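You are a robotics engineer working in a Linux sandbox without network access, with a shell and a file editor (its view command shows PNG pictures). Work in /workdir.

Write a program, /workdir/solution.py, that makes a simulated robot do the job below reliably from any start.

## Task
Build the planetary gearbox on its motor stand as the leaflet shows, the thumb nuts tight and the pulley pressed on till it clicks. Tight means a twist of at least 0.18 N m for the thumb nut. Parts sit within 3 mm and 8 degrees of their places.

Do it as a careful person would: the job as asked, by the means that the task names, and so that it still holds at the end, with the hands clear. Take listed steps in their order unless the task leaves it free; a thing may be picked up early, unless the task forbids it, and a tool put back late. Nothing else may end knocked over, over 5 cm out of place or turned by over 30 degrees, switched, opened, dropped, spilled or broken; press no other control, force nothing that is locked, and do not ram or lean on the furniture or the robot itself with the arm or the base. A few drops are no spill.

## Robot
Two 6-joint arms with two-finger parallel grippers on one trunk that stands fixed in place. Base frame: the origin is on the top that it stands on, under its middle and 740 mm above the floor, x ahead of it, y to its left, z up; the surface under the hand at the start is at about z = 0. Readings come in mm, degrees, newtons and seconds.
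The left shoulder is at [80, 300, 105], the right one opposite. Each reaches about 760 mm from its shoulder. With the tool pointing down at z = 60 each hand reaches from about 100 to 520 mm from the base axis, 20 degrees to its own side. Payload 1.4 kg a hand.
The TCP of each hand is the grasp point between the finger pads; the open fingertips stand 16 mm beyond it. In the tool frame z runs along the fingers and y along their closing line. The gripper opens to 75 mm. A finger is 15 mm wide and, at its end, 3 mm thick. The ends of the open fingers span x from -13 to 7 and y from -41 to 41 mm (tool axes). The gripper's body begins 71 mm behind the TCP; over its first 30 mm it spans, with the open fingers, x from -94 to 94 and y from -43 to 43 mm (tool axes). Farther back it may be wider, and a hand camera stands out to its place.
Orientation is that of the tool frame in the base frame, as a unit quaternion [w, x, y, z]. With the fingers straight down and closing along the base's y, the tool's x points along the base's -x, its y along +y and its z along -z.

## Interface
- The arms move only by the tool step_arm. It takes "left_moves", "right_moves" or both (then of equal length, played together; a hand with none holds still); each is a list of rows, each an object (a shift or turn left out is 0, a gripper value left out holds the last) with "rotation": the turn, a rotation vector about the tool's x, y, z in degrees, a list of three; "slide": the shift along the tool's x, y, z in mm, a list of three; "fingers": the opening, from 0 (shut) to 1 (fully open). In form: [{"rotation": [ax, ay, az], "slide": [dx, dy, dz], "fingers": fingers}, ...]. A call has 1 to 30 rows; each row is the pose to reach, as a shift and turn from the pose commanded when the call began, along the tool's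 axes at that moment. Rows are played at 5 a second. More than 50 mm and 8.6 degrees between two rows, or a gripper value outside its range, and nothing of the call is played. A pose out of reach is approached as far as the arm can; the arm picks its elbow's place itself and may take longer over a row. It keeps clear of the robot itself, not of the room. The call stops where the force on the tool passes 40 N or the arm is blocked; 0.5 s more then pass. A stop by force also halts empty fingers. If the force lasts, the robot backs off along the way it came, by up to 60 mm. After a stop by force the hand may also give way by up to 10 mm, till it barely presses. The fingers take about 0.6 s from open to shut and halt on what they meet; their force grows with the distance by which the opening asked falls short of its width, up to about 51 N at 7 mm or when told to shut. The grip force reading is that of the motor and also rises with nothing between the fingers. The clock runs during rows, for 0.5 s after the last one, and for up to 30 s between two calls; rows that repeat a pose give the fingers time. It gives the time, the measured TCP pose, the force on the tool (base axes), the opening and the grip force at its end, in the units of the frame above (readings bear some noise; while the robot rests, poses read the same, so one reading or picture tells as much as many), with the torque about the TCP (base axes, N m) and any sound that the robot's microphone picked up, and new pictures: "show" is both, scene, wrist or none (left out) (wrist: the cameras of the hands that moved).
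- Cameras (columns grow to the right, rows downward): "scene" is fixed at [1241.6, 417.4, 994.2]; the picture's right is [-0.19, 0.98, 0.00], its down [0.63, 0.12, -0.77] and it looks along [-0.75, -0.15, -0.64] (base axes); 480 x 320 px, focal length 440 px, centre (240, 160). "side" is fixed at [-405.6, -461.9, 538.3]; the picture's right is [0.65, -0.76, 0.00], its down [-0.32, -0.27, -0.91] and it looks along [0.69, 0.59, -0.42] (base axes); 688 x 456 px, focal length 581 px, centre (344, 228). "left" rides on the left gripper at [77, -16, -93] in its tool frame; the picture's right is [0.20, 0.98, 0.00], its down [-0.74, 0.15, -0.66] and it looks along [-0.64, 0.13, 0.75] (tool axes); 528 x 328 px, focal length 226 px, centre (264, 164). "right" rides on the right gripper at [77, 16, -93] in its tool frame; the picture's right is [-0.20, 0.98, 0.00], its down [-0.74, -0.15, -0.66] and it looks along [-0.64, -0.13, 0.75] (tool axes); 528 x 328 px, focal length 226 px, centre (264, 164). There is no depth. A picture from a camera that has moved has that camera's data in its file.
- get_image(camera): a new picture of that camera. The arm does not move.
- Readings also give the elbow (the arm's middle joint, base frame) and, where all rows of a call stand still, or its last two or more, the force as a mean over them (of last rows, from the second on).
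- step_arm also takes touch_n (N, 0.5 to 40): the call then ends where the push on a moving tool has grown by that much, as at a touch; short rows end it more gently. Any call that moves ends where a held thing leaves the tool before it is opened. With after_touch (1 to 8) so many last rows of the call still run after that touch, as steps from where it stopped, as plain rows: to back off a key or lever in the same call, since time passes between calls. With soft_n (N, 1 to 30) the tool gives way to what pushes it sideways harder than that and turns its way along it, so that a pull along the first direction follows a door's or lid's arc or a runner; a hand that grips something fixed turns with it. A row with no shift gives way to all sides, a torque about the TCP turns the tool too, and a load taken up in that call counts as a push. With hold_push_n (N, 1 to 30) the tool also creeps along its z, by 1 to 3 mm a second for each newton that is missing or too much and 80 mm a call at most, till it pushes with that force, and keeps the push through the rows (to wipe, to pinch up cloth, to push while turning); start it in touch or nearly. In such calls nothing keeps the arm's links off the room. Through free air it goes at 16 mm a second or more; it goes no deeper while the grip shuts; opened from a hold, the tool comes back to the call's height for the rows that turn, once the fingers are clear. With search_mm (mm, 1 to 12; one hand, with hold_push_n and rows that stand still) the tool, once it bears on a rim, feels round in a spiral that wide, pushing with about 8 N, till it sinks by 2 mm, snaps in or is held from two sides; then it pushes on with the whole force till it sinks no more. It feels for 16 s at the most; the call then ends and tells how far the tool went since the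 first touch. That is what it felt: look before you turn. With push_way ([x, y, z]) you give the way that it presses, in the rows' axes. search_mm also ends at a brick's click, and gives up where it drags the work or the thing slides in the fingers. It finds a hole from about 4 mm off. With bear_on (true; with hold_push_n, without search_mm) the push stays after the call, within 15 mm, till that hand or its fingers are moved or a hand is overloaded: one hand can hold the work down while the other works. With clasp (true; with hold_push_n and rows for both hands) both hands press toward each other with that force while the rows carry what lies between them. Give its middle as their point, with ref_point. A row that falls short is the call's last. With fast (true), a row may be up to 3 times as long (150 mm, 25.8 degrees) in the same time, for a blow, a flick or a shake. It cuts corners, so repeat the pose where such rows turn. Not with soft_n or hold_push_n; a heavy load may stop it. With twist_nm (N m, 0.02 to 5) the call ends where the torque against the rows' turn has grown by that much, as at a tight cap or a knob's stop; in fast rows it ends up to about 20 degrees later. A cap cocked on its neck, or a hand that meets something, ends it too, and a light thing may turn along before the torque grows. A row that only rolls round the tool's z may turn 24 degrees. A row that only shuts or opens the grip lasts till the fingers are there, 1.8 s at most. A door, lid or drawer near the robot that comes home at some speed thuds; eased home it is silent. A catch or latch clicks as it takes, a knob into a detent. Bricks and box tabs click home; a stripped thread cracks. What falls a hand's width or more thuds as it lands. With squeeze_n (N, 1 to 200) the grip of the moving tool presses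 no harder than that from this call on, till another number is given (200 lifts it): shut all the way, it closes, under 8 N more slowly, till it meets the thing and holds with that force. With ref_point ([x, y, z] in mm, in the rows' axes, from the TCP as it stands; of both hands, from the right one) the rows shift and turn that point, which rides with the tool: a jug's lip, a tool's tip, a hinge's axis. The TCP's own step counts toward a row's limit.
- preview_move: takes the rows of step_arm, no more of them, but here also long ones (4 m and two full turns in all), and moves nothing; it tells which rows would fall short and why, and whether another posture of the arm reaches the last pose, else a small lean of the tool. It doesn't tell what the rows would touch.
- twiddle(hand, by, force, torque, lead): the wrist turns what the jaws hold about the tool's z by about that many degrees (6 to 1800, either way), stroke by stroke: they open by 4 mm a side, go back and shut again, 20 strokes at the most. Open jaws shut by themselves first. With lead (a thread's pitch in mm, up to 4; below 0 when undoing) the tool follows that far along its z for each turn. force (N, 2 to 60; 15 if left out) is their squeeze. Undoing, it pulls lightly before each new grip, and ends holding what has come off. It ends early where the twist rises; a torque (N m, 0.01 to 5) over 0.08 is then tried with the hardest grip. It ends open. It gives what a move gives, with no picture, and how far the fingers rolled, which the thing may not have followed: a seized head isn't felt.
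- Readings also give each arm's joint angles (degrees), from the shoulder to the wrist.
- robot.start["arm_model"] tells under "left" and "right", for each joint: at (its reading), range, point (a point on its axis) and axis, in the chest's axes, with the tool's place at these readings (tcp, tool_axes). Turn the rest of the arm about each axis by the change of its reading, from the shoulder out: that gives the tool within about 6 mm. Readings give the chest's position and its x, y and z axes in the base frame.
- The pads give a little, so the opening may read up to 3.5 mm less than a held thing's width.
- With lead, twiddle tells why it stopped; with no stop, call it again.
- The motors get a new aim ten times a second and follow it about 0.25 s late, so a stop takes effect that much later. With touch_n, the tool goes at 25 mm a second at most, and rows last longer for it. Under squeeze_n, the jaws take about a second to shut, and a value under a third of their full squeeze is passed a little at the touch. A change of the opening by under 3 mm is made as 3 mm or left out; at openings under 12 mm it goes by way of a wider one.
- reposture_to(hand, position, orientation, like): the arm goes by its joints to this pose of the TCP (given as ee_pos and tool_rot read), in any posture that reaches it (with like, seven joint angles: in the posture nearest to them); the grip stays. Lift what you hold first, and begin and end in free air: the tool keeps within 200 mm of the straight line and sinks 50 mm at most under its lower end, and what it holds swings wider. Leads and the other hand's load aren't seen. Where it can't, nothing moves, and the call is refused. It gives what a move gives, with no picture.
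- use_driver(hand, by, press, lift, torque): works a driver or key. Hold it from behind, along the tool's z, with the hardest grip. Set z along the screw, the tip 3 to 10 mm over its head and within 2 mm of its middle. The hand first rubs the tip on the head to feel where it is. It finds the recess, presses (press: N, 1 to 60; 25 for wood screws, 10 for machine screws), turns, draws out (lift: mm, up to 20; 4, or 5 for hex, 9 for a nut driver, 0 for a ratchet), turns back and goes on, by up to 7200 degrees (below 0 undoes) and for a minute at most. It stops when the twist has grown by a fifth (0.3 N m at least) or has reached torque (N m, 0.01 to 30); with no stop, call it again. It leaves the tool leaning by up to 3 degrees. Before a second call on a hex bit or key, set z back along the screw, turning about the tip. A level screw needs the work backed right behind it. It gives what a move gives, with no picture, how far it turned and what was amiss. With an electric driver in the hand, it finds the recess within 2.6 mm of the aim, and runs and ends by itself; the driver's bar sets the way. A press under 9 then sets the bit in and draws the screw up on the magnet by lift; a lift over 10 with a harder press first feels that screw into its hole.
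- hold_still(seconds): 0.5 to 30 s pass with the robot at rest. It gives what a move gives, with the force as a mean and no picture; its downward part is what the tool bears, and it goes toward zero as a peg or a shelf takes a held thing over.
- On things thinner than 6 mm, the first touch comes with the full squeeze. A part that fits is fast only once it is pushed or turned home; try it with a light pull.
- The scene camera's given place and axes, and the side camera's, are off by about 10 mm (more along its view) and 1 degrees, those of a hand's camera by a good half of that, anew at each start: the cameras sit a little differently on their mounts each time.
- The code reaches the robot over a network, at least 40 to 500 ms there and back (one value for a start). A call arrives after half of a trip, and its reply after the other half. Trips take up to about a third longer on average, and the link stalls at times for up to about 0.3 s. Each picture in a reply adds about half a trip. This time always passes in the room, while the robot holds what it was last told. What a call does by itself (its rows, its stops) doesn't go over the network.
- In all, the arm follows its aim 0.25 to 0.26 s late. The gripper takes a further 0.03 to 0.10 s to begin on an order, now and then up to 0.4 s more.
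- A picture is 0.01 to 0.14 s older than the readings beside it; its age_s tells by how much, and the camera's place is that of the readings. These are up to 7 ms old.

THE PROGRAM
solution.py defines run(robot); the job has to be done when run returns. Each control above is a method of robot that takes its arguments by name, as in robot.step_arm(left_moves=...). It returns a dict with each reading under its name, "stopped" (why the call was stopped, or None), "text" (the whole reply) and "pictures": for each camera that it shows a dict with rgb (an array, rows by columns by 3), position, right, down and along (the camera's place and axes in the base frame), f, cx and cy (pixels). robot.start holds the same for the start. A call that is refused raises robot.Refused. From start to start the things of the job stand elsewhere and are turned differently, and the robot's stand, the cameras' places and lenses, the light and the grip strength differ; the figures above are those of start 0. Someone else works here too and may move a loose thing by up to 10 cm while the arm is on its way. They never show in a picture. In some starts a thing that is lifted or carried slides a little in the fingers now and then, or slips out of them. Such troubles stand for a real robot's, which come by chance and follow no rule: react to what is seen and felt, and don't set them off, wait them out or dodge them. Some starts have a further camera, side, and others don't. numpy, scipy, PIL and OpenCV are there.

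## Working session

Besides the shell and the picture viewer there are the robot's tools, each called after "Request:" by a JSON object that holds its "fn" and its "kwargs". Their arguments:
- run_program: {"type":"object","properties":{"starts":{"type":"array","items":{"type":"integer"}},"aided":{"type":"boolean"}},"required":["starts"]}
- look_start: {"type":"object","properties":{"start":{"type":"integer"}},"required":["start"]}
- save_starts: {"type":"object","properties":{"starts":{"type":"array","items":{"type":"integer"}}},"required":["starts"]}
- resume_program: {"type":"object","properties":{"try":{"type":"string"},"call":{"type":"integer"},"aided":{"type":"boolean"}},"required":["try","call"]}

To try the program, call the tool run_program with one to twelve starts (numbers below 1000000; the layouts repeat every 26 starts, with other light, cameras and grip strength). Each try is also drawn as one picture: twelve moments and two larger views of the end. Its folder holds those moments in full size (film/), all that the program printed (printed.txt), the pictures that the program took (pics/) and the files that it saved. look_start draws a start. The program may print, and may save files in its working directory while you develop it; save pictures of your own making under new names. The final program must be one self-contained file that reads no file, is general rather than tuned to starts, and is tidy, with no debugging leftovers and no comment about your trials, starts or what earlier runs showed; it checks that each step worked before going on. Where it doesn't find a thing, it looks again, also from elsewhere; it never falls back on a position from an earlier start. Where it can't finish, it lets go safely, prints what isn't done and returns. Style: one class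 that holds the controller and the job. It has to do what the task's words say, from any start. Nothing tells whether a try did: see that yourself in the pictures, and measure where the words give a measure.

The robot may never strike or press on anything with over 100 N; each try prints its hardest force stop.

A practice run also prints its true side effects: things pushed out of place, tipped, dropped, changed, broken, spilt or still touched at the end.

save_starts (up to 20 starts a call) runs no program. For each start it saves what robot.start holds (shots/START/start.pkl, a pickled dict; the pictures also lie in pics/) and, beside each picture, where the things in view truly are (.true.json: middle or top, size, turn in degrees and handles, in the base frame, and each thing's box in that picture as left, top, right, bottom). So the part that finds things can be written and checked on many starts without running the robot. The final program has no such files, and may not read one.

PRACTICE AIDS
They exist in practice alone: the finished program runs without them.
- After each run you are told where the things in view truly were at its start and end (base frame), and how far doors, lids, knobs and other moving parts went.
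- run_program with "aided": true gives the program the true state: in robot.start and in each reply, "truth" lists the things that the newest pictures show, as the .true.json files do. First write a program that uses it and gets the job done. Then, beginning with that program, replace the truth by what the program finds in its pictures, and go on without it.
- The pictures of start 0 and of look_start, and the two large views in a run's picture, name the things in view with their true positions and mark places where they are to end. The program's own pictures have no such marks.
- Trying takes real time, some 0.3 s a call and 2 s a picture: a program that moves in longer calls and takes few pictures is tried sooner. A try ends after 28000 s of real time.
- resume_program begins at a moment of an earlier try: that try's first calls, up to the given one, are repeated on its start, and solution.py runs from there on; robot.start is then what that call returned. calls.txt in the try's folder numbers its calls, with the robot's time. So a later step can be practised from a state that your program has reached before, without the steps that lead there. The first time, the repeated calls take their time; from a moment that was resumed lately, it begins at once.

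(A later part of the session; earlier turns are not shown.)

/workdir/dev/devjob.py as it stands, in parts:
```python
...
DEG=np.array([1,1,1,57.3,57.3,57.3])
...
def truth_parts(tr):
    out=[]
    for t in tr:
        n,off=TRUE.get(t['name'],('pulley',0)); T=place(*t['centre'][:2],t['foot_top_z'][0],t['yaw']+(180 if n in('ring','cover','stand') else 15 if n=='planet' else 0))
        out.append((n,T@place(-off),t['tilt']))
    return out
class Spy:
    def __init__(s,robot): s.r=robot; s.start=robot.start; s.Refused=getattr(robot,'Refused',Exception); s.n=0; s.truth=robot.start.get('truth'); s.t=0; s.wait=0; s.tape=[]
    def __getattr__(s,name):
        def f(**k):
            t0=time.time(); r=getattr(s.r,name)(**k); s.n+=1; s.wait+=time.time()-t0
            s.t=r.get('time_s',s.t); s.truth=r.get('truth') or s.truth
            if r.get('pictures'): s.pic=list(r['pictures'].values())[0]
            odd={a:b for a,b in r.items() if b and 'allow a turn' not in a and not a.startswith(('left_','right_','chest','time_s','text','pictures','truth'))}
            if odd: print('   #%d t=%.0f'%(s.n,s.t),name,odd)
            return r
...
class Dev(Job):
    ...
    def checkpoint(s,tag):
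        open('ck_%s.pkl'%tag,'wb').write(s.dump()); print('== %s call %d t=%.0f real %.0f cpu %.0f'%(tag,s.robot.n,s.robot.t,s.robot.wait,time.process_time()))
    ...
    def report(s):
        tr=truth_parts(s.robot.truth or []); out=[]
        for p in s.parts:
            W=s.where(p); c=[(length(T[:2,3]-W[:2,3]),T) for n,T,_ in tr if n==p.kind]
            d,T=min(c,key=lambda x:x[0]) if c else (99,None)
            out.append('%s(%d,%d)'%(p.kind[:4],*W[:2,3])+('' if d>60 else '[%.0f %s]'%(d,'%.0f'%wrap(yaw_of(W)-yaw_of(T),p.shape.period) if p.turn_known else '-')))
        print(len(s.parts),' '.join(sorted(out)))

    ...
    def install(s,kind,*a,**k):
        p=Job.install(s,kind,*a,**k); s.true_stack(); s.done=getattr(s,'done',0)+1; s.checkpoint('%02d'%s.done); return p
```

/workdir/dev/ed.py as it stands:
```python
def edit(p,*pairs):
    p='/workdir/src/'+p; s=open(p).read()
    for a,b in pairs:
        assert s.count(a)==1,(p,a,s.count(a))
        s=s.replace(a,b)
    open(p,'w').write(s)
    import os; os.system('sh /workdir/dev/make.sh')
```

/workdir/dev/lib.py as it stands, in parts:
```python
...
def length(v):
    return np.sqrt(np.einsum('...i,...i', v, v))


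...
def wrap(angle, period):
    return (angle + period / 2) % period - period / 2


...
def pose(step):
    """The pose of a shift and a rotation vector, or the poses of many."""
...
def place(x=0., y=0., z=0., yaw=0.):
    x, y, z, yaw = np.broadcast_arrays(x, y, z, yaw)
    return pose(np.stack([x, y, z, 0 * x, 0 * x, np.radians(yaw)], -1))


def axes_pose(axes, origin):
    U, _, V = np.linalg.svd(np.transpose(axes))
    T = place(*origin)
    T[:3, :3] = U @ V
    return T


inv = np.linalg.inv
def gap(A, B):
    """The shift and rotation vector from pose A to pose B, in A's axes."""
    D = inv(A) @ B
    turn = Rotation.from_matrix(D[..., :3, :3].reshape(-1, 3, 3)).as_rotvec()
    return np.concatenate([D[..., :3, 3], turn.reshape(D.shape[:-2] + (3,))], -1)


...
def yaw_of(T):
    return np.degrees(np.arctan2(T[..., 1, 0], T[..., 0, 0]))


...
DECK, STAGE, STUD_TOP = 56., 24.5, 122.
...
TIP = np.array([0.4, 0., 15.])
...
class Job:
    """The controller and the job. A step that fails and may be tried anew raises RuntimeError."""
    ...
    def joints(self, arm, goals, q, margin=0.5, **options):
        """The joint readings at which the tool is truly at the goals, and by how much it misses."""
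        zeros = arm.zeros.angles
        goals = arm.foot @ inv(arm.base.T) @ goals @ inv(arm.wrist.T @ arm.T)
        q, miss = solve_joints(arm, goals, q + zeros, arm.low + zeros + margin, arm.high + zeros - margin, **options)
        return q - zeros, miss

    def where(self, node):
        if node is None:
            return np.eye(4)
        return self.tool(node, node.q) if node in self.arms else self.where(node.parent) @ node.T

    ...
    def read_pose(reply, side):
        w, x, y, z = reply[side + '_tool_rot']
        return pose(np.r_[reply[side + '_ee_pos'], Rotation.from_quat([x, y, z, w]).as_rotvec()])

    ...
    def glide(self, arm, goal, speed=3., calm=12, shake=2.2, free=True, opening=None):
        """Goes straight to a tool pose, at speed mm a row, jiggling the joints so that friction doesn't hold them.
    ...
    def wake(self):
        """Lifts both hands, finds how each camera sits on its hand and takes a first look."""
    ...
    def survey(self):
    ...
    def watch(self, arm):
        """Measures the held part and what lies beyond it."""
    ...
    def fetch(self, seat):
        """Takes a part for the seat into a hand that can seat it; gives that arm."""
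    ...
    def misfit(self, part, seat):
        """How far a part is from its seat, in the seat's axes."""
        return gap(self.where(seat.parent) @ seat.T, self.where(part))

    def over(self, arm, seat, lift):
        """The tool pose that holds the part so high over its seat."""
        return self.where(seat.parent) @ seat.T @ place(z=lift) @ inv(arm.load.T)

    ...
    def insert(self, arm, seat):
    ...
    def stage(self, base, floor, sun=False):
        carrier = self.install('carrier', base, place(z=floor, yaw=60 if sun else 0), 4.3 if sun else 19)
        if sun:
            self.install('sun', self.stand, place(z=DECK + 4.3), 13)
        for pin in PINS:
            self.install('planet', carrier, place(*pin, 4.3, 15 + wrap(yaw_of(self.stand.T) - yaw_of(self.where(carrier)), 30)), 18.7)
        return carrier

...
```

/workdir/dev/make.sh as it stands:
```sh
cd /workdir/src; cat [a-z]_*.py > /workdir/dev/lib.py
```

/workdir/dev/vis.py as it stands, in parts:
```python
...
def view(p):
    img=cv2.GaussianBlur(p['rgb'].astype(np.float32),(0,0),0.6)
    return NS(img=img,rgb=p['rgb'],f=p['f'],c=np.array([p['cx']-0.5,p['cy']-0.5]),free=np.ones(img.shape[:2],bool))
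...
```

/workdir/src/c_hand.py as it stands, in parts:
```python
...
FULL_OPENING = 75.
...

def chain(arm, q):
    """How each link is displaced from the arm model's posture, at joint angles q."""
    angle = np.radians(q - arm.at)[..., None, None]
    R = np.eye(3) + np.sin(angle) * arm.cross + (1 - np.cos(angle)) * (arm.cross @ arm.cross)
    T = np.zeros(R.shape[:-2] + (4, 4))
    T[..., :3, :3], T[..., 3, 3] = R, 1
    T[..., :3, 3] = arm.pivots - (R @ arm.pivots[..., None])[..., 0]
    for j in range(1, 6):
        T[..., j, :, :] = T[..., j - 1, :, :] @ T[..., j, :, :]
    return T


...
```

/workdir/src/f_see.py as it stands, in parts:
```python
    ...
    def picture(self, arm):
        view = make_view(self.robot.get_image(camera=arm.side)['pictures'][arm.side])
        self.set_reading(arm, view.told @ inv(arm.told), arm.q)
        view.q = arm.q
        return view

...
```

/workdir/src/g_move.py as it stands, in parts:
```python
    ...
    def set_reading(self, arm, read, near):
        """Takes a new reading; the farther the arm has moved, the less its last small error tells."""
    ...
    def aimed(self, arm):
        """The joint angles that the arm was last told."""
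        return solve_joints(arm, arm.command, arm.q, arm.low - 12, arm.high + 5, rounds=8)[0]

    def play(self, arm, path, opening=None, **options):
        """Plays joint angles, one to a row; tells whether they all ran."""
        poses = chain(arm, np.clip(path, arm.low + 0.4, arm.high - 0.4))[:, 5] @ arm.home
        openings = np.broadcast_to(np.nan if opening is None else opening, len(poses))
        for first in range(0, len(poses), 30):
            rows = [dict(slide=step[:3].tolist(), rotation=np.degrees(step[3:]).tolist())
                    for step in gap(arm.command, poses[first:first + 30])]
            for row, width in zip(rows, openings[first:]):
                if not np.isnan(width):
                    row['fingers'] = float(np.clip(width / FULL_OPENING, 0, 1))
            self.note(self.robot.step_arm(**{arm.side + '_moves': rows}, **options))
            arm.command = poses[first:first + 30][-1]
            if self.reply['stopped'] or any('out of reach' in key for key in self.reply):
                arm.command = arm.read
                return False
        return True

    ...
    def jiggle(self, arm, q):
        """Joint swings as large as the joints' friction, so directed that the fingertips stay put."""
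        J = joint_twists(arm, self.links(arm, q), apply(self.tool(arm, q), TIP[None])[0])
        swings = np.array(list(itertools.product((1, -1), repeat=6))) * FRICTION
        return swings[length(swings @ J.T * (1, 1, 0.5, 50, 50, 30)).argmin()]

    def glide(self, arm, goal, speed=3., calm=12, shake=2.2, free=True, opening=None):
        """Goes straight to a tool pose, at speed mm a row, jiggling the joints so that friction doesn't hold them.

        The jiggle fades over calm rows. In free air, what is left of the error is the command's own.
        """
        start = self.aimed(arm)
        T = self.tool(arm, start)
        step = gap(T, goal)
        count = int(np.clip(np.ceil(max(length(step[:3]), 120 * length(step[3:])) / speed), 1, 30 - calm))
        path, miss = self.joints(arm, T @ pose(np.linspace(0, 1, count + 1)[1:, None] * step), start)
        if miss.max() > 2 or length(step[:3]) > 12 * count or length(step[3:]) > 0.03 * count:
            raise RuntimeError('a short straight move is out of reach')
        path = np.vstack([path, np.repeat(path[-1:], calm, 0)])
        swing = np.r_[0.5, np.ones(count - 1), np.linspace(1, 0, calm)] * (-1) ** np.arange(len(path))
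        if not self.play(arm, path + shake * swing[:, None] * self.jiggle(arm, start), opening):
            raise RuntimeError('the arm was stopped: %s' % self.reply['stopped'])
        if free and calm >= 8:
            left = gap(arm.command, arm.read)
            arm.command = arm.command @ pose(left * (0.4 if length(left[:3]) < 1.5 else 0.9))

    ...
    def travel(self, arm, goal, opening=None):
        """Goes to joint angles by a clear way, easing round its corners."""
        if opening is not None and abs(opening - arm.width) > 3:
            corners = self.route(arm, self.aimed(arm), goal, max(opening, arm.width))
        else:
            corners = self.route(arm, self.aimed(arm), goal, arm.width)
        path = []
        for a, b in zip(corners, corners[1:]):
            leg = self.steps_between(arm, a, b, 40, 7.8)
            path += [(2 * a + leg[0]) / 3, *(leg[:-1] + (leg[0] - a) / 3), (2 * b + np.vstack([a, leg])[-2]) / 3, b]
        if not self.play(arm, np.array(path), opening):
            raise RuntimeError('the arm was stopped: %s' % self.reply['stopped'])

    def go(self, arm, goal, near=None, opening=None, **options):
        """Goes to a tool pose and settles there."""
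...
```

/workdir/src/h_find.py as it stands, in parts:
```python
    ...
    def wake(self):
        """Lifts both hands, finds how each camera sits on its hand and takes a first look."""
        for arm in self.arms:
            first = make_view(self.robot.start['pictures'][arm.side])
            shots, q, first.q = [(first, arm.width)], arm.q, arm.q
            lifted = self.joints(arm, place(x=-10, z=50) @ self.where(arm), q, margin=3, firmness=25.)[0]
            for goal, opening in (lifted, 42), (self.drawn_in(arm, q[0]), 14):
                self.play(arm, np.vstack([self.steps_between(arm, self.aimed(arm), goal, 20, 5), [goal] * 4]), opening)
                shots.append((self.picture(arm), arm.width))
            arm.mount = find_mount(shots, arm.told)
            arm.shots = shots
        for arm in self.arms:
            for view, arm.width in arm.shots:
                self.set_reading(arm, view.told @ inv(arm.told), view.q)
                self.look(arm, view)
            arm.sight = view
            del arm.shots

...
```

View /workdir/view/a.png

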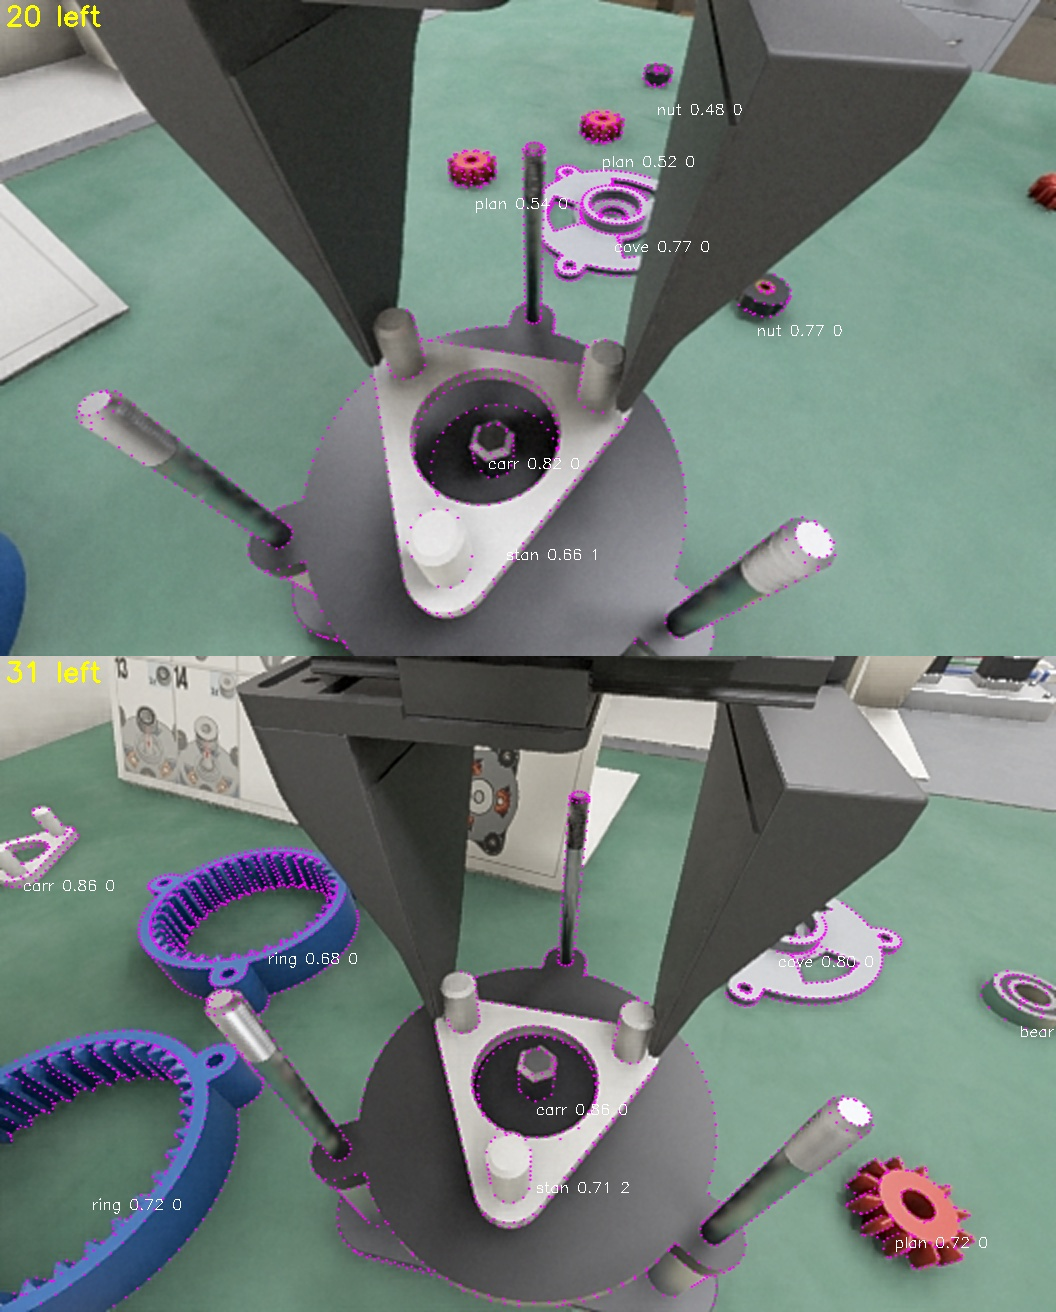

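```bash
cd /workdir; python3 - <<'E'
p='/workdir/dev/devjob.py'; s=open(p).read()
s=s.replace("s.t=r.get('time_s',s.t);","open('tape.pkl','ab').write(pickle.dumps((s.n,name,k,r))) if s.tape else 0; s.t=r.get('time_s',s.t);")
s=s.replace("s.wait=0; s.tape=[]","s.wait=0; s.tape=os.path.exists('/workdir/dev/TAPE')")
s+='''
    def true_misfit(s,part,seat):
        tr=truth_parts(s.robot.truth or [])
        def near(p):
            W=s.where(p); c=[T for n,T,_ in tr if n==p.kind]
            if not c: return None
            T=min(c,key=lambda T:length(T[:3,3]-W[:3,3]))
            if length(T[:3,3]-W[:3,3])>25: return None
            per=p.shape.period or 0.001; d=yaw_of(W)-yaw_of(T)
            return T@place(yaw=d-wrap(d,per))
        A,B=near(seat.parent),near(part)
        return None if A is None or B is None else (gap(A@seat.T,B)*DEG)[[0,1,2,5]]
    def bring(s,arm,seat):
        s.seat_now=seat; s.part_now=arm.load; Job.bring(s,arm,seat)
    def trace(s,tag,v=None):
        t=s.true_misfit(s.part_now,s.seat_now) if tag in('line up','seen','free') else None
        print('    #%d'%s.robot.n,tag,'' if v is None else v*DEG,'' if t is None else 'true %s'%t)
'''
open(p,'w').write(s)
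E
touch dev/TAPE
cat > solution.py <<'E'
import sys; sys.path.insert(0,'/workdir/dev')
from devjob import *
def run(robot):
    j=Dev(robot,'/workdir/runs/014_start1/ck_survey.pkl')
    seat = Record(kind='carrier', parent=j.stand, T=place(z=DECK,yaw=60), entry=4.3, costs={}, detour=10.)
    arm=j.fetch(seat); j.bring(arm,seat); j.checkpoint('over')
    for k in range(8):
        j.glide(arm, j.over(arm, seat, seat.entry + 4), calm=14 if k<4 else 24)
        r=arm.read; print('pre',j.misfit(arm.load,seat)*DEG, 'cmd-read',gap(arm.command,arm.read)*DEG)
        j.watch(arm); print('   dread',gap(r,arm.read)*DEG,'armT',gap(np.eye(4),arm.T)*DEG)
        j.trace('line up',j.misfit(arm.load,seat))
E
```

```text
(no output)
```

Request:
{"fn": "resume_program", "kwargs": {"try": "014_start1", "call": 31, "aided": true}}

```text
start 1: the program ran to its end; ended at 123 s after 28 calls; force stops 0; side effects: gb carrier0 is still touched; picture: runs/015_start1/film.png
truly, at the start (base frame, mm): gearbox motor stand middle [331.0, 153.0, 61.0], turned 114.0 degrees; planet carrier middle [253.0, 536.0, 12.0], turned 26.0 degrees; sun gear middle [206.0, 160.0, 7.0], turned 91.0 degrees; planet gear middle [135.0, -35.0, 7.0], turned -115.0 degrees; planet gear middle [149.0, -220.0, 7.0], turned -5.0 degrees; planet gear middle [449.0, -128.0, 7.0], turned 22.0 degrees; ring gear middle [473.0, 332.0, 12.0], turned -104.0 degrees; geared carrier plate middle [418.0, 656.0, 12.0], turned -168.0 degrees; planet carrier middle [386.0, 472.0, 12.0], turned 170.0 degrees; planet gear middle [325.0, 299.0, 7.0], turned -119.0 degrees; planet gear middle [121.0, 42.0, 7.0], turned -85.0 degrees; planet gear middle [494.0, -19.0, 7.0], turned -109.0 degrees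; ring gear middle [257.0, 397.0, 12.0], turned -179.0 degrees; output plate middle [244.0, 664.0, 18.0], turned 148.0 degrees; gearbox cover middle [385.0, -25.0, 7.0], turned -87.0 degrees; ball bearing middle [49.0, -90.0, 5.0], turned -70.0 degrees
truly, at the end (base frame, mm): gearbox motor stand middle [331.0, 153.0, 61.0], turned 114.0 degrees; planet carrier middle [336.0, 164.0, 76.0], turned -5.0 degrees; sun gear middle [206.0, 160.0, 7.0], turned 91.0 degrees; planet gear middle [135.0, -35.0, 7.0], turned -115.0 degrees; planet gear middle [149.0, -220.0, 7.0], turned -5.0 degrees; planet gear middle [449.0, -128.0, 7.0], turned 22.0 degrees; ring gear middle [473.0, 332.0, 12.0], turned -104.0 degrees; geared carrier plate middle [418.0, 656.0, 12.0], turned -168.0 degrees; planet carrier middle [386.0, 472.0, 12.0], turned 170.0 degrees; planet gear middle [325.0, 299.0, 7.0], turned -119.0 degrees; planet gear middle [121.0, 42.0, 7.0], turned -85.0 degrees; planet gear middle [494.0, -19.0, 7.0], turned -109.0 degrees; ring gear middle [257.0, 397.0, 12.0], turned -179.0 degrees; output plate middle [244.0, 664.0, 18.0], turned 148.0 degrees; gearbox cover middle [385.0, -25.0, 7.0], turned -87.0 degrees; ball bearing middle [49.0, -90.0, 5.0], turned -70.0 degrees
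  grasp carrier left at [250. 534.] cost 1.6 tilt 0 direct True q [-38.  12. 111.  59.  93. -76.]
    width 60.5 inhand [-0.71  0.85 -0.65 -0.22  0.12  0.8 ]
== over call 43 t=80 real 19 cpu 6
pre [ 1.04 -0.35  7.65  0.16 -0.04 -0.08] cmd-read [-0.54  0.42  0.37 -0.07  0.08  0.05]
   dread [ 0.87  1.7   0.09 -0.11  0.04  0.06] armT [-0.46 -0.35  0.14 -0.1   0.09  0.06]
    #45 line up [ 2.23  0.51  7.43  0.12 -0.2  -0.28] true [2.78 0.48 6.   0.  ]
pre [-1.17  2.38  6.33  0.65  0.33  0.06] cmd-read [ 0.22  0.    0.22 -0.    0.07 -0.  ]
   dread [ 0.48  1.3   0.01 -0.08 -0.07 -0.  ] armT [-0.51 -0.38  0.11 -0.11  0.1   0.05]
    #47 line up [-0.15  3.26  6.41  0.59  0.18  0.07] true [0.47 3.26 5.   0.  ]
pre [ 0.7  -0.92  8.22 -0.18 -0.19 -0.05] cmd-read [-0.63  0.08  0.01 -0.06 -0.15  0.02]
   dread [ 0.71  1.51 -0.29 -0.05 -0.03 -0.02] armT [-0.29 -0.16  0.2  -0.14  0.14 -0.01]
    #49 line up [ 1.87  0.76  8.43 -0.18 -0.28  0.04] true [1.68 1.37 8.   0.  ]
pre [ 0.8  -0.67  9.19 -0.28 -0.15 -0.14] cmd-read [-0.47  0.22 -0.57 -0.01 -0.19  0.08]
   dread [ 0.7   1.59  0.18 -0.04  0.06  0.03] armT [-0.4  -0.17  0.11 -0.15  0.08 -0.  ]
    #51 line up [ 2.02  0.57  9.16 -0.29 -0.22 -0.18] true [2.67 1.48 9.   0.  ]
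pre [ 0.75 -1.17  8.8  -0.37 -0.2   0.1 ] cmd-read [-0.7   0.09 -0.35 -0.   -0.25 -0.07]
   dread [ 0.51  1.53 -0.1  -0.02  0.01  0.02] armT [-0.33 -0.12  0.18 -0.16  0.1  -0.04]
    #53 line up [ 1.93  0.1   8.84 -0.33 -0.21  0.11] true [1.78 0.38 8.   0.  ]
pre [ 0.42 -0.05  8.43 -0.04 -0.08  0.05] cmd-read [-0.12  0.2  -0.09 -0.04 -0.04 -0.03]
   dread [ 0.8   1.54 -0.06 -0.17 -0.01 -0.05] armT [-0.27  0.03  0.2  -0.17  0.1  -0.07]
    #55 line up [ 1.64  1.55  8.53  0.01 -0.27  0.13] true [1.57 2.24 8.   1.  ]
pre [ 0.65  0.3   8.82  0.14 -0.21  0.09] cmd-read [-0.01  0.38 -0.31 -0.15  0.02 -0.06]
   dread [ 0.85  1.55  0.16 -0.02  0.04  0.01] armT [-0.41 -0.21  0.15 -0.14  0.08  0.01]
    #57 line up [ 1.52  1.5   8.77  0.13 -0.21 -0.  ] true [1.68 1.37 8.   0.  ]
pre [-0.16  0.04  8.87 -0.07  0.01  0.26] cmd-read [ 0.1  -0.03 -0.34  0.02 -0.03 -0.15]
   dread [ 0.75  1.54  0.08 -0.08  0.06  0.07] armT [-0.32 -0.05  0.14 -0.16  0.08 -0.05]
    #59 line up [ 1.04  1.66  8.86  0.02 -0.09  0.25] true [1.57 2.24 8.   1.  ]
```

```bash
cd /workdir; cat >> dev/devjob.py <<'E'
def tape(run):
    f=open('/workdir/runs/%s/tape.pkl'%run,'rb'); out=[]
    while True:
        try: out.append(pickle.load(f))
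        except EOFError: return out
E
python3 - <<'E'
import sys; sys.path.insert(0,'/workdir/dev')
from devjob import *
t=tape('015_start1')
st=pickle.load(open('shots/1/start.pkl','rb'))
def rel(r,p): 
    T=inv(Job.read_pose(r,'left'))@axes_pose([p['right'],p['down'],p['along']],p['position']); return T
T0=rel(st,st['pictures']['left']); print(T0[:3,3],st['left_ee_pos'],st['left_tool_rot'],{k:v for k,v in st['pictures']['left'].items() if k!='rgb'})
for n,name,k,r in t:
    if name=='get_image': print(n,gap(T0,rel(last,r['pictures']['left']))*DEG,rel(last,r['pictures']['left'])[:3,3])
    else: last=r
print({k:v for k,v in r.items() if k not in('pictures','truth')}); print({k:v for k,v in r['pictures']['left'].items() if k!='rgb'}); print(last['text'])
E
```

```text
[ 76.22 -16.27 -92.75] [395.8, 294.4, 115.4] [-0.009, -0.001, 1.0, -0.006] {'position': array([321.3, 279.1, 209.7]), 'right': array([-0.21,  0.98, -0.01]), 'down': array([0.75, 0.16, 0.64]), 'along': array([ 0.63,  0.13, -0.77]), 'f': 226.4, 'cx': 264.0, 'cy': 164.0, 'age_s': 0.088}
34 [ 1.04  0.29 -0.08 -0.05  0.06  0.02] [ 76.26 -15.22 -93.01]
36 [ 1.06 -0.13 -0.14  0.01  0.09  0.08] [ 76.62 -15.27 -92.77]
39 [ 0.82 -0.13  0.02  0.01  0.12  0.06] [ 76.46 -15.49 -92.66]
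43 [ 1.8  -0.38  0.15  0.02  0.1   0.11] [ 76.76 -14.55 -92.39]
45 [ 1.75 -0.41 -0.26  0.02  0.04  0.12] [ 77.04 -14.66 -92.68]
47 [ 1.26 -0.34 -0.13 -0.09  0.05  0.04] [ 76.81 -15.1  -92.63]
49 [ 1.53 -0.19 -0.48 -0.04  0.04  0.02] [ 76.97 -14.87 -92.99]
51 [ 1.66 -0.27 -0.09  0.06  0.02  0.06] [ 76.82 -14.7  -92.64]
53 [ 1.59 -0.07 -0.2   0.    0.    0.03] [ 76.72 -14.75 -92.85]
55 [ 1.34 -0.4  -0.36 -0.04  0.16  0.07] [ 77.01 -15.07 -92.76]
57 [ 1.66 -0.42 -0.22  0.04  0.01  0.02] [ 77.   -14.74 -92.64]
59 [ 1.61 -0.28 -0.21  0.04  0.02  0.12] [ 76.89 -14.77 -92.73]
{'stopped': None, 'text': 'taken', 'taken': ''}
{'position': array([298.1, 215.1, 189.4]), 'right': array([0.84, 0.54, 0.02]), 'down': array([ 0.41, -0.67,  0.62]), 'along': array([ 0.35, -0.51, -0.79]), 'f': 226.4, 'cx': 264.0, 'cy': 164.0, 'age_s': 0.108}
time_s: 122.5
left_ee_pos: [338.5, 153.9, 92.7]
left_tool_rot: [-0.02, 0.566, 0.824, 0.02]
left_ft_force: [-1.4, 0.0, -0.6]
left_moment: [-0.01, 0.0, 0.02]
left_width: 60.5
left_grip_force: 58.4
left_joint angles: [33.6, 19.2, 0.0, 90.0, 73.0, 92.4, -35.4]
left_elbow: [149.0, 241.1, 354.0]
right_ee_pos: [210.5, -341.4, 172.4]
right_tool_rot: [0.099, 0.13, 0.986, -0.014]
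right_ft_force: [0.1, -0.2, 0.0]
right_moment: [-0.02, -0.04, 0.01]
right_width: 14.1
right_grip_force: 0.0
right_joint angles: [-15.3, -24.7, 0.0, 112.0, 81.3, 90.0, -0.3]
right_elbow: [-26.9, -276.0, 345.1]
left joints allow a turn about the tool's z of: [80.0, -160.0]
chest position: [0.0, -0.0, 105.0]
chest axes: [[1.0, 0.0, 0.0], [0.0, 1.0, 0.0], [0.0, 0.0, 1.0]]
```

```bash
cd /workdir; python3 - <<'E'
import sys; sys.path.insert(0,'/workdir/dev')
from ed import edit
edit('f_see.py',("""        self.set_reading(arm, view.told @ inv(arm.told), arm.q)
        view.q = arm.q
""","""        view.read, view.q = arm.read, arm.q
"""))
edit('h_find.py',("shots, q, first.q = [(first, arm.width)], arm.q, arm.q","shots, q, first.read, first.q = [(first, arm.width)], arm.q, arm.read, arm.q"),
("self.set_reading(arm, view.told @ inv(arm.told), view.q)","self.set_reading(arm, view.read, view.q)"),
("""            arm.sight = view
""","""            arm.sight = view
"""))
edit('g_move.py',("if not self.play(arm, np.array(path), opening):","if not self.play(arm, np.array(path + [goal]), opening):"))
E
cat > solution.py <<'E'
import sys; sys.path.insert(0,'/workdir/dev')
from devjob import *
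def run(robot):
    j=Dev(robot,'/workdir/runs/015_start1/ck_over.pkl')
    arm=j.arms[0]; rng=np.random.default_rng(1)
    T0=place(z=3)@j.where(arm)
    print(j.jiggle(arm,arm.q))
    for shake,calm in (2.2,14),(3.2,14),(4.5,14),(2.2,24),(3.2,24),(1.5,14):
        e=[]
        for k in range(7):
            g=place(*rng.normal(0,1.5,3))@T0
            j.glide(arm,g,calm=calm,shake=shake,free=False)
            d=j.where(arm)@place(*TIP); t=g@place(*TIP)
            e.append(np.r_[d[:3,3]-t[:3,3],j.aimed(arm)-arm.q])
        e=np.array(e); print(shake,calm,'mean',e.mean(0),'sd',e.std(0))
E
```

```text
(no output)
```

Request:
{"fn": "resume_program", "kwargs": {"try": "015_start1", "call": 43}}

```text
start 1: the program crashed; ended at 134 s after 15 calls; force stops 0; side effects: gb carrier0 is still touched; picture: runs/016_start1/film.png
truly, at the start (base frame, mm): gearbox motor stand middle [331.0, 153.0, 61.0], turned 114.0 degrees; planet carrier middle [253.0, 536.0, 12.0], turned 26.0 degrees; sun gear middle [206.0, 160.0, 7.0], turned 91.0 degrees; planet gear middle [135.0, -35.0, 7.0], turned -115.0 degrees; planet gear middle [149.0, -220.0, 7.0], turned -5.0 degrees; planet gear middle [449.0, -128.0, 7.0], turned 22.0 degrees; ring gear middle [473.0, 332.0, 12.0], turned -104.0 degrees; geared carrier plate middle [418.0, 656.0, 12.0], turned -168.0 degrees; planet carrier middle [386.0, 472.0, 12.0], turned 170.0 degrees; planet gear middle [325.0, 299.0, 7.0], turned -119.0 degrees; planet gear middle [121.0, 42.0, 7.0], turned -85.0 degrees; planet gear middle [494.0, -19.0, 7.0], turned -109.0 degrees; ring gear middle [257.0, 397.0, 12.0], turned -179.0 degrees; output plate middle [244.0, 664.0, 18.0], turned 148.0 degrees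; gearbox cover middle [385.0, -25.0, 7.0], turned -87.0 degrees; ball bearing middle [49.0, -90.0, 5.0], turned -70.0 degrees
truly, at the end (base frame, mm): gearbox motor stand middle [331.0, 153.0, 61.0], turned 114.0 degrees; planet carrier middle [338.0, 163.0, 87.0], turned -6.0 degrees; sun gear middle [206.0, 160.0, 7.0], turned 91.0 degrees; planet gear middle [149.0, -220.0, 7.0], turned -5.0 degrees; planet gear middle [449.0, -128.0, 7.0], turned 22.0 degrees; ring gear middle [473.0, 332.0, 12.0], turned -104.0 degrees; geared carrier plate middle [418.0, 656.0, 12.0], turned -168.0 degrees; planet carrier middle [386.0, 472.0, 12.0], turned 170.0 degrees; planet gear middle [325.0, 299.0, 7.0], turned -119.0 degrees; planet gear middle [121.0, 42.0, 7.0], turned -85.0 degrees; planet gear middle [494.0, -19.0, 7.0], turned -109.0 degrees; ring gear middle [257.0, 397.0, 12.0], turned -179.0 degrees; output plate middle [244.0, 664.0, 18.0], turned 148.0 degrees; gearbox cover middle [385.0, -25.0, 7.0], turned -87.0 degrees; ball bearing middle [49.0, -90.0, 5.0], turned -70.0 degrees; thumb nut middle [282.0, -133.0, 7.0], turned 178.0 degrees
[ 0.3   0.8  -0.5   0.6   0.75  0.45]
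2.2 14 mean [ 0.25  0.91 -1.51  0.   -0.22 -0.12  0.08 -0.31 -0.11] sd [0.61 0.47 0.52 0.05 0.1  0.19 0.1  0.06 0.1 ]
3.2 14 mean [ 0.75  0.32 -1.44 -0.02 -0.34  0.06  0.06 -0.26 -0.07] sd [0.24 0.49 0.22 0.05 0.09 0.08 0.09 0.1  0.08]
Traceback (most recent call last):
  File "solution.py", line 12, in run
    j.glide(arm,g,calm=calm,shake=shake,free=False)
    ~~~~~~~^^^^^^^^^^^^^^^^^^^^^^^^^^^^^^^^^^^^^^^^
  File "/workdir/dev/lib.py", line 1033, in glide
    if not self.play(arm, path + shake * swing[:, None] * self.jiggle(arm, start), opening):
           ~~~~~~~~~^^^^^^^^^^^^^^^^^^^^^^^^^^^^^^^^^^^^^^^^^^^^^^^^^^^^^^^^^^^^^^^^^^^^^^^
  File "/workdir/dev/lib.py", line 1003, in play
    self.note(self.robot.step_arm(**{arm.side + '_moves': rows}, **options))
              ~~~~~~~~~~~~~~~~~~~^^^^^^^^^^^^^^^^^^^^^^^^^^^^^^^^^^^^^^^^^^
  File "/workdir/dev/devjob.py", line 16, in f
    t0=time.time(); r=getattr(s.r,name)(**k); s.n+=1; s.wait+=time.time()-t0
                      ~~~~~~~~~~~~~~~~~^^^^^
Refused: row 3 steps farther than a row can; nothing moved
```

```bash
cd /workdir; python3 - <<'E'
import sys; sys.path.insert(0,'/workdir/dev')
from ed import edit
edit('g_move.py',("""        poses = chain(arm, np.clip(path, arm.low + 0.4, arm.high - 0.4))[:, 5] @ arm.home
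""","""        poses = chain(arm, np.clip(path, arm.low + 0.4, arm.high - 0.4))[:, 5] @ arm.home
        poses = within_row_limits(arm.command, poses, 3 if options.get('fast') else 1)
"""))
edit('c_hand.py',("def chain(arm, q):",'''def within_row_limits(start, poses, pace):
    """The poses, with more put between those that lie farther apart than one row may go."""
    rows = []
    for before, after in zip([start, *poses], poses):
        step = gap(before, after)
        count = int(max(length(step[:3]) / 49, np.degrees(length(step[3:])) / 8.4) / pace) + 1
        rows += list(before @ pose(np.linspace(0, 1, count + 1)[1:, None] * step))
    return np.array(rows)


def chain(arm, q):'''),)
edit('g_move.py',("""        openings = np.broadcast_to(np.nan if opening is None else opening, len(poses))
""",""),("""            for row, width in zip(rows, openings[first:]):
                if not np.isnan(width):
                    row['fingers'] = float(np.clip(width / FULL_OPENING, 0, 1))
""","""            if opening is not None:
                rows = [dict(row, fingers=float(np.clip(opening / FULL_OPENING, 0, 1))) for row in rows]
"""))
E
cat > solution.py <<'E'
import sys; sys.path.insert(0,'/workdir/dev')
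from devjob import *
def run(robot):
    j=Dev(robot,'/workdir/runs/015_start1/ck_over.pkl')
    arm=j.arms[0]; rng=np.random.default_rng(1)
    T0=place(z=3)@j.where(arm)
    alt=lambda a:a*(-1)**np.arange(len(a))
    slow=lambda a:np.repeat(alt(a),2)
    S={'3.2-1.2':alt(np.r_[1.6,np.linspace(3.2,1.2,12),0.6,0]),'3.4-2':alt(np.r_[1.6,np.linspace(3.4,2,12),1,0]),'2.6-1.4':alt(np.r_[1.3,np.linspace(2.6,1.4,12),0.7,0]),
       '2-0.8':alt(np.r_[1.,np.linspace(2,0.8,12),0.4,0]),'slow2-0.6':np.r_[slow(np.linspace(2,0.6,7)),0],'slow1.5-.5':np.r_[slow(np.linspace(1.5,0.5,7)),0],'long3.2-1':alt(np.r_[1.6,np.linspace(3.2,1.,24),0.5,0])}
    for name,sw in S.items():
        e=[]
        for k in range(9):
            g=place(*rng.normal(0,1.5,3))@T0
            q=j.joints(arm,g,arm.q)[0]
            j.play(arm,q+sw[:,None]*j.jiggle(arm,q))
            d=j.where(arm)@place(*TIP); t=g@place(*TIP)
            e.append(np.r_[d[:3,3]-t[:3,3],j.aimed(arm)-arm.q])
        e=np.array(e); print(name,'mean',e.mean(0),'sd',e.std(0))
E
```

```text
(no output)
```

Request:
{"fn": "resume_program", "kwargs": {"try": "015_start1", "call": 43}}

```text
start 1: the program ran to its end; ended at 333 s after 63 calls; force stops 0; side effects: gb carrier0 is still touched; picture: runs/017_start1/film.png
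truly, at the start (base frame, mm): gearbox motor stand middle [331.0, 153.0, 61.0], turned 114.0 degrees; planet carrier middle [253.0, 536.0, 12.0], turned 26.0 degrees; sun gear middle [206.0, 160.0, 7.0], turned 91.0 degrees; planet gear middle [135.0, -35.0, 7.0], turned -115.0 degrees; planet gear middle [149.0, -220.0, 7.0], turned -5.0 degrees; planet gear middle [449.0, -128.0, 7.0], turned 22.0 degrees; ring gear middle [473.0, 332.0, 12.0], turned -104.0 degrees; geared carrier plate middle [418.0, 656.0, 12.0], turned -168.0 degrees; planet carrier middle [386.0, 472.0, 12.0], turned 170.0 degrees; planet gear middle [325.0, 299.0, 7.0], turned -119.0 degrees; planet gear middle [121.0, 42.0, 7.0], turned -85.0 degrees; planet gear middle [494.0, -19.0, 7.0], turned -109.0 degrees; ring gear middle [257.0, 397.0, 12.0], turned -179.0 degrees; output plate middle [244.0, 664.0, 18.0], turned 148.0 degrees; gearbox cover middle [385.0, -25.0, 7.0], turned -87.0 degrees; ball bearing middle [49.0, -90.0, 5.0], turned -70.0 degrees
truly, at the end (base frame, mm): gearbox motor stand middle [331.0, 153.0, 61.0], turned 114.0 degrees; planet carrier middle [336.0, 165.0, 86.0], turned -6.0 degrees; sun gear middle [206.0, 160.0, 7.0], turned 91.0 degrees; planet gear middle [135.0, -35.0, 7.0], turned -115.0 degrees; planet gear middle [149.0, -220.0, 7.0], turned -5.0 degrees; planet gear middle [449.0, -128.0, 7.0], turned 22.0 degrees; ring gear middle [473.0, 332.0, 12.0], turned -104.0 degrees; geared carrier plate middle [418.0, 656.0, 12.0], turned -168.0 degrees; planet carrier middle [386.0, 472.0, 12.0], turned 170.0 degrees; planet gear middle [325.0, 299.0, 7.0], turned -119.0 degrees; planet gear middle [121.0, 42.0, 7.0], turned -85.0 degrees; planet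 gear middle [494.0, -19.0, 7.0], turned -109.0 degrees; ring gear middle [257.0, 397.0, 12.0], turned -179.0 degrees; output plate middle [244.0, 664.0, 18.0], turned 148.0 degrees; gearbox cover middle [385.0, -25.0, 7.0], turned -87.0 degrees; ball bearing middle [49.0, -90.0, 5.0], turned -70.0 degrees
3.2-1.2 mean [ 0.76  0.51 -1.35 -0.   -0.33  0.07  0.04 -0.3  -0.14] sd [0.5  0.44 0.34 0.08 0.13 0.14 0.18 0.05 0.12]
3.4-2 mean [-0.02  0.24 -1.72 -0.08 -0.29 -0.07  0.07 -0.23 -0.12] sd [0.51 0.4  0.32 0.08 0.14 0.2  0.17 0.09 0.12]
2.6-1.4 mean [ 0.53  0.65 -1.19  0.01 -0.29  0.06 -0.02 -0.27 -0.07] sd [0.82 0.66 0.33 0.06 0.1  0.15 0.12 0.1  0.1 ]
2-0.8 mean [ 0.34  0.5  -0.99 -0.02 -0.22  0.02  0.01 -0.25 -0.12] sd [0.49 0.45 0.25 0.07 0.08 0.12 0.12 0.07 0.14]
slow2-0.6 mean [ 0.18  0.19 -1.24 -0.1  -0.31  0.06 -0.03 -0.29 -0.13] sd [0.46 0.56 0.6  0.08 0.1  0.17 0.11 0.08 0.08]
slow1.5-.5 mean [ 0.42 -0.2  -1.2  -0.1  -0.29  0.06  0.06 -0.24 -0.13] sd [0.31 0.62 0.35 0.06 0.07 0.11 0.1  0.07 0.05]
long3.2-1 mean [ 0.28  0.55 -0.9  -0.06 -0.2  -0.01  0.01 -0.34 -0.13] sd [0.56 0.35 0.57 0.07 0.15 0.11 0.09 0.08 0.11]
```

```bash
cd /workdir; python3 - <<'E'
import sys; sys.path.insert(0,'/workdir/dev')
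from ed import edit
edit('g_move.py',("if miss.max() > 2 or length(step[:3]) > 12 * count or length(step[3:]) > 0.03 * count:","if miss.max() > 2:"),
("swing = np.r_[0.5, np.ones(count - 1), np.linspace(1, 0, calm)] * (-1) ** np.arange(len(path))","swing = np.r_[0.5, np.ones(count - 1), np.linspace(1, 0.3, calm - 1), 0] * (-1) ** np.arange(len(path))"),
("shake=2.2","shake=2.4"))
E
cat > solution.py <<'E'
import sys; sys.path.insert(0,'/workdir/dev')
from devjob import *
def run(robot):
    j=Dev(robot)
    j.wake(); j.survey(); j.report(); j.checkpoint('survey')
    try:
        c=j.stage(j.stand,DECK,True)
        j.install('ring',j.stand,place(z=DECK),STUD_TOP-DECK)
    except Exception: traceback.print_exc(file=sys.stdout,limit=-3); j.checkpoint('fail')
E
```

```text
(no output)
```

Request:
{"fn": "run_program", "kwargs": {"starts": [1,0], "aided": true}}

```text
start 1: the program ran to its end; ended at 242 s after 133 calls; force stops 0; side effects: none; picture: runs/018_start1/film.png
truly, at the start (base frame, mm): gearbox motor stand middle [331.0, 153.0, 61.0], turned 114.0 degrees; planet carrier middle [253.0, 536.0, 12.0], turned 26.0 degrees; sun gear middle [206.0, 160.0, 7.0], turned 91.0 degrees; planet gear middle [135.0, -35.0, 7.0], turned -115.0 degrees; planet gear middle [149.0, -220.0, 7.0], turned -5.0 degrees; planet gear middle [449.0, -128.0, 7.0], turned 22.0 degrees; ring gear middle [473.0, 332.0, 12.0], turned -104.0 degrees; geared carrier plate middle [418.0, 656.0, 12.0], turned -168.0 degrees; planet carrier middle [386.0, 472.0, 12.0], turned 170.0 degrees; planet gear middle [325.0, 299.0, 7.0], turned -119.0 degrees; planet gear middle [121.0, 42.0, 7.0], turned -85.0 degrees; planet gear middle [494.0, -19.0, 7.0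], turned -109.0 degrees; ring gear middle [257.0, 397.0, 12.0], turned -179.0 degrees; output plate middle [244.0, 664.0, 18.0], turned 148.0 degrees; gearbox cover middle [385.0, -25.0, 7.0], turned -87.0 degrees; ball bearing middle [49.0, -90.0, 5.0], turned -70.0 degrees
truly, at the end (base frame, mm): gearbox motor stand middle [331.0, 153.0, 61.0], turned 114.0 degrees; planet carrier middle [335.0, 163.0, 68.0], turned -6.0 degrees; sun gear middle [189.0, 552.0, 7.0], turned -134.0 degrees; planet gear middle [135.0, -35.0, 7.0], turned -115.0 degrees; planet gear middle [149.0, -220.0, 7.0], turned -5.0 degrees; planet gear middle [449.0, -128.0, 7.0], turned 22.0 degrees; ring gear middle [473.0, 332.0, 12.0], turned -104.0 degrees; geared carrier plate middle [418.0, 656.0, 12.0], turned -168.0 degrees; planet carrier middle [386.0, 472.0, 12.0], turned 170.0 degrees; planet gear middle [325.0, 299.0, 7.0], turned -119.0 degrees; planet gear middle [121.0, 42.0, 7.0], turned -85.0 degrees; planet gear middle [494.0, -19.0, 7.0], turned -109.0 degrees; ring gear middle [257.0, 397.0, 12.0], turned -179.0 degrees; output plate middle [244.0, 664.0, 18.0], turned 148.0 degrees; gearbox cover middle [385.0, -25.0, 7.0], turned -87.0 degrees; ball bearing middle [49.0, -90.0, 5.0], turned -70.0 degrees
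,-91)[2 -] carr(256,530)[10 -1] carr(402,466)[10 -1] cove(387,-35)[4 -1] gear(437,653)[13 -1] nut(283,-135) nut(288,-11) nut(455,-252) outp(262,659)[12 -1] plan(123,40)[3 -] plan(137,-36)[3 -] plan(148,-221)[2 -] plan(331,296)[7 -] plan(449,-132)[5 -] plan(495,-24)[5 -] pull(355,-224) ring(258,394)[9 -1] ring(477,320)[8 -0] stan(332,159)[6 -1] sun(211,158)[5 -]
== survey call 30 t=53 real 32 cpu 8
  grasp carrier left at [257. 531.] cost 1.6 tilt 0 direct True q [-38.  12. 111.  59.  92. -75.]
    width 60.5 inhand [ 0.24  0.7   0.55  0.21 -0.42 -1.01]
    #44 line up [0.08 0.51 5.35 0.13 0.17 0.2 ] true [0.68 1.14 5.   1.  ]
    #46 line up [-0.54 -0.02  7.8   0.04  0.11 -0.16] true [-0.21  0.17  7.    0.  ]
    #48 line up [ 0.18 -0.35  7.37 -0.16 -0.13 -0.17] true [-0.21  0.17  7.    0.  ]
    #49 sink -0.7 [ 0.05  0.18  0.67 -0.22 -0.22  0.15] 
    #50 sink -3.0 [ 0.08 -0.23  0.48 -0.07 -0.17 -0.01] 
    #51 seen [ 0.31  0.2   0.61 -0.11 -0.23  0.09] true [0.68 1.27 0.   0.  ]
    #55 free [ 0.17  0.6   0.87 -0.21 -0.29  0.1 ] true [0.68 1.27 0.   0.  ]
  TRUE stand [326.73 162.59] -66.0 carr(-0.8 1.2 56.0 y-60 t0)
== 01 call 55 t=105 real 70 cpu 15
  grasp sun left at [213. 159.] cost 10.4 tilt 0 direct False q [ 49.  -1. 127.  56.  92. -29.]
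    width 32.8 inhand [-0.07  0.18 -0.41  0.14  0.06  0.17]
  grasp sun left at [230. 521.] cost 20.2 tilt 0 direct False q [-53.  13. 111.  57.  93.   5.]
    width 32.8 inhand [-0.19 -1.14  0.01 -0.32 -0.08 -0.03]
  grasp sun left at [230. 520.] cost 40.2 tilt 0 direct False q [-53.  13. 111.  58.  92.   5.]
    width 32.8 inhand [ 0.09 -0.25 -0.61 -0.29 -0.16  0.14]
  grasp sun left at [230. 519.] cost 80.2 tilt 0 direct False q [-53.  13. 111.  58.  93.   5.]
    width 32.8 inhand [ 0.32  0.51  0.01 -0.08 -0.29  0.07]
  grasp sun left at [200. 551.] cost 160.2 tilt 0 direct False q [-60.  15. 109.  58.  92.  -3.]
    width 32.8 inhand [ 0.09  0.14 -0.36 -0.    0.02  0.08]
Traceback (most recent call last):
  File "/workdir/dev/devjob.py", line 84, in install
    p=Job.install(s,kind,*a,**k); s.true_stack(); s.done=getattr(s,'done',0)+1; s.checkpoint('%02d'%s.done); return p
  File "/workdir/dev/lib.py", line 1527, in install
    return self.insert(self.fetch(seat), seat)
                       ~~~~~~~~~~^^^^^^
  File "/workdir/dev/lib.py", line 1444, in fetch
    raise RuntimeError('no grip lets the %s be seated' % seat.kind)
RuntimeError: no grip lets the sun be seated
== fail call 133 t=242 real 168 cpu 24

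start 0: the program ran to its end; ended at 316 s after 163 calls; force stops 0; side effects: none; picture: runs/018_start0/film.png
truly, at the start (base frame, mm): gearbox motor stand middle [256.0, 202.0, 61.0], turned 69.0 degrees; planet carrier middle [101.0, 621.0, 12.0], turned 119.0 degrees; sun gear middle [295.0, -263.0, 7.0], turned 133.0 degrees; planet gear middle [190.0, -99.0, 7.0], turned -130.0 degrees; planet gear middle [288.0, 81.0, 7.0], turned -3.0 degrees; planet gear middle [339.0, -35.0, 7.0], turned -12.0 degrees; ring gear middle [330.0, 415.0, 12.0], turned -86.0 degrees; geared carrier plate middle [30.0, 448.0, 12.0], turned 177.0 degrees; planet carrier middle [327.0, 621.0, 12.0], turned -120.0 degrees; planet gear middle [312.0, -169.0, 7.0], turned 52.0 degrees; planet gear middle [190.0, 72.0, 7.0], turned -56.0 degrees; planet gear middle [428.0, -135.0, 7.0], turned 46.0 degrees; ring gear middle [192.0, 378.0, 12.0], turned -88.0 degrees; output plate middle [176.0, 501.0, 18.0], turned -160.0 degrees; gearbox cover middle [430.0, 125.0, 7.0], turned -17.0 degrees; ball bearing middle [422.0, 7.0, 5.0], turned -82.0 degrees
truly, at the end (base frame, mm): gearbox motor stand middle [256.0, 202.0, 61.0], turned 69.0 degrees; planet carrier middle [262.0, 218.0, 68.0], turned 69.0 degrees; sun gear middle [149.0, 13.0, 7.0], turned -180.0 degrees; planet gear middle [190.0, -99.0, 7.0], turned -130.0 degrees; planet gear middle [288.0, 81.0, 7.0], turned -3.0 degrees; planet gear middle [339.0, -35.0, 7.0], turned -12.0 degrees; ring gear middle [330.0, 415.0, 12.0], turned -86.0 degrees; geared carrier plate middle [30.0, 448.0, 12.0], turned 177.0 degrees; planet carrier middle [327.0, 621.0, 12.0], turned -120.0 degrees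; planet gear middle [312.0, -169.0, 7.0], turned 52.0 degrees; planet gear middle [190.0, 72.0, 7.0], turned -56.0 degrees; planet gear middle [428.0, -135.0, 7.0], turned 46.0 degrees; ring gear middle [192.0, 378.0, 12.0], turned -88.0 degrees; output plate middle [176.0, 501.0, 18.0], turned -160.0 degrees; gearbox cover middle [430.0, 125.0, 7.0], turned -17.0 degrees; ball bearing middle [422.0, 7.0, 5.0], turned -82.0 degrees
) nut(240,-208) outp(176,501)[7 -1] plan(180,-103)[10 -] plan(180,68)[10 -] plan(278,77)[10 -] plan(301,-173)[11 -] plan(329,-39)[11 -] plan(418,-140)[11 -] pull(69,62) ring(185,368)[8 -1] ring(323,404)[8 0] stan(252,208)[8 -1] sun(285,-268)[11 -]
== survey call 47 t=98 real 57 cpu 12
  grasp carrier left at [ 99. 611.] cost 0.8 tilt 0 direct True q [-78.  22.  95.  61.  91. -25.]
    width 60.9 inhand [ 0.01 -0.11  0.25 -0.02 -0.02  0.11]
    #63 line up [-1.5  -0.96  6.56  0.05  0.19 -0.11] true [-1.06 -1.    5.    0.  ]
    #65 line up [ 0.17 -0.87  7.01 -0.28 -0.01 -0.27] true [ 0.34 -0.86  6.    0.  ]
    #67 line up [-0.21  0.39  7.68 -0.02  0.23  0.12] true [0.19 0.55 7.   0.  ]
    #68 sink -0.7 [ 1.46  0.25  5.64  0.08 -0.57 -0.11] 
    #69 wriggle [ 0.62 -0.19  5.07  0.26 -0.7  -0.79] 
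    #70 wriggle [ 0.45  0.32  0.71  0.01 -0.08 -0.8 ] 
    #71 sink -3.0 [ 0.41 -0.39  0.68  0.04 -0.23 -0.11] 
    #72 seen [ 0.38 -0.41  0.82  0.08 -0.18 -0.19] true [ 0.34 -0.86  0.    0.  ]
    #76 free [ 0.35 -0.55  0.95  0.47 -0.1  -0.09] true [ 0.34 -0.86  0.    0.  ]
  TRUE stand [259.76 211.8 ] -111.0 carr(0.9 -0.1 56.0 y-60 t0)
== 01 call 76 t=164 real 109 cpu 17
  grasp sun right at [ 285. -268.] cost 10.1 tilt 0 direct False q [ 12.   4. 122.  52.  88. -19.]
    width 33.0 inhand [ 0.19  1.17  0.32  0.29 -0.04 -0.22]
  grasp sun right at [140.  10.] cost 20.3 tilt 0 direct False q [75. 22. 98. 57. 87. -3.]
    width 32.8 inhand [-0.33 -0.5   1.06 -0.21  0.18  0.13]
  grasp sun right at [141.  10.] cost 40.3 tilt 0 direct False q [ 76.  23.  97.  58.  87. -17.]
    width 32.8 inhand [ 0.07  0.71  0.33  0.41 -0.05  0.06]
  grasp sun right at [141.   9.] cost 80.3 tilt 0 direct False q [73. 22. 98. 57. 87. 10.]
    width 33.0 inhand [-0.5  -1.46  0.92 -0.02  0.03  0.04]
  grasp sun right at [140.   9.] cost 160.3 tilt 0 direct False q [75. 23. 97. 57. 87. -3.]
    width 33.0 inhand [-0.52 -1.44 -1.45 -0.06 -0.03 -0.13]
Traceback (most recent call last):
  File "/workdir/dev/devjob.py", line 84, in install
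    p=Job.install(s,kind,*a,**k); s.true_stack(); s.done=getattr(s,'done',0)+1; s.checkpoint('%02d'%s.done); return p
  File "/workdir/dev/lib.py", line 1527, in install
    return self.insert(self.fetch(seat), seat)
                       ~~~~~~~~~~^^^^^^
  File "/workdir/dev/lib.py", line 1444, in fetch
    raise RuntimeError('no grip lets the %s be seated' % seat.kind)
RuntimeError: no grip lets the sun be seated
== fail call 163 t=316 real 215 cpu 27
```

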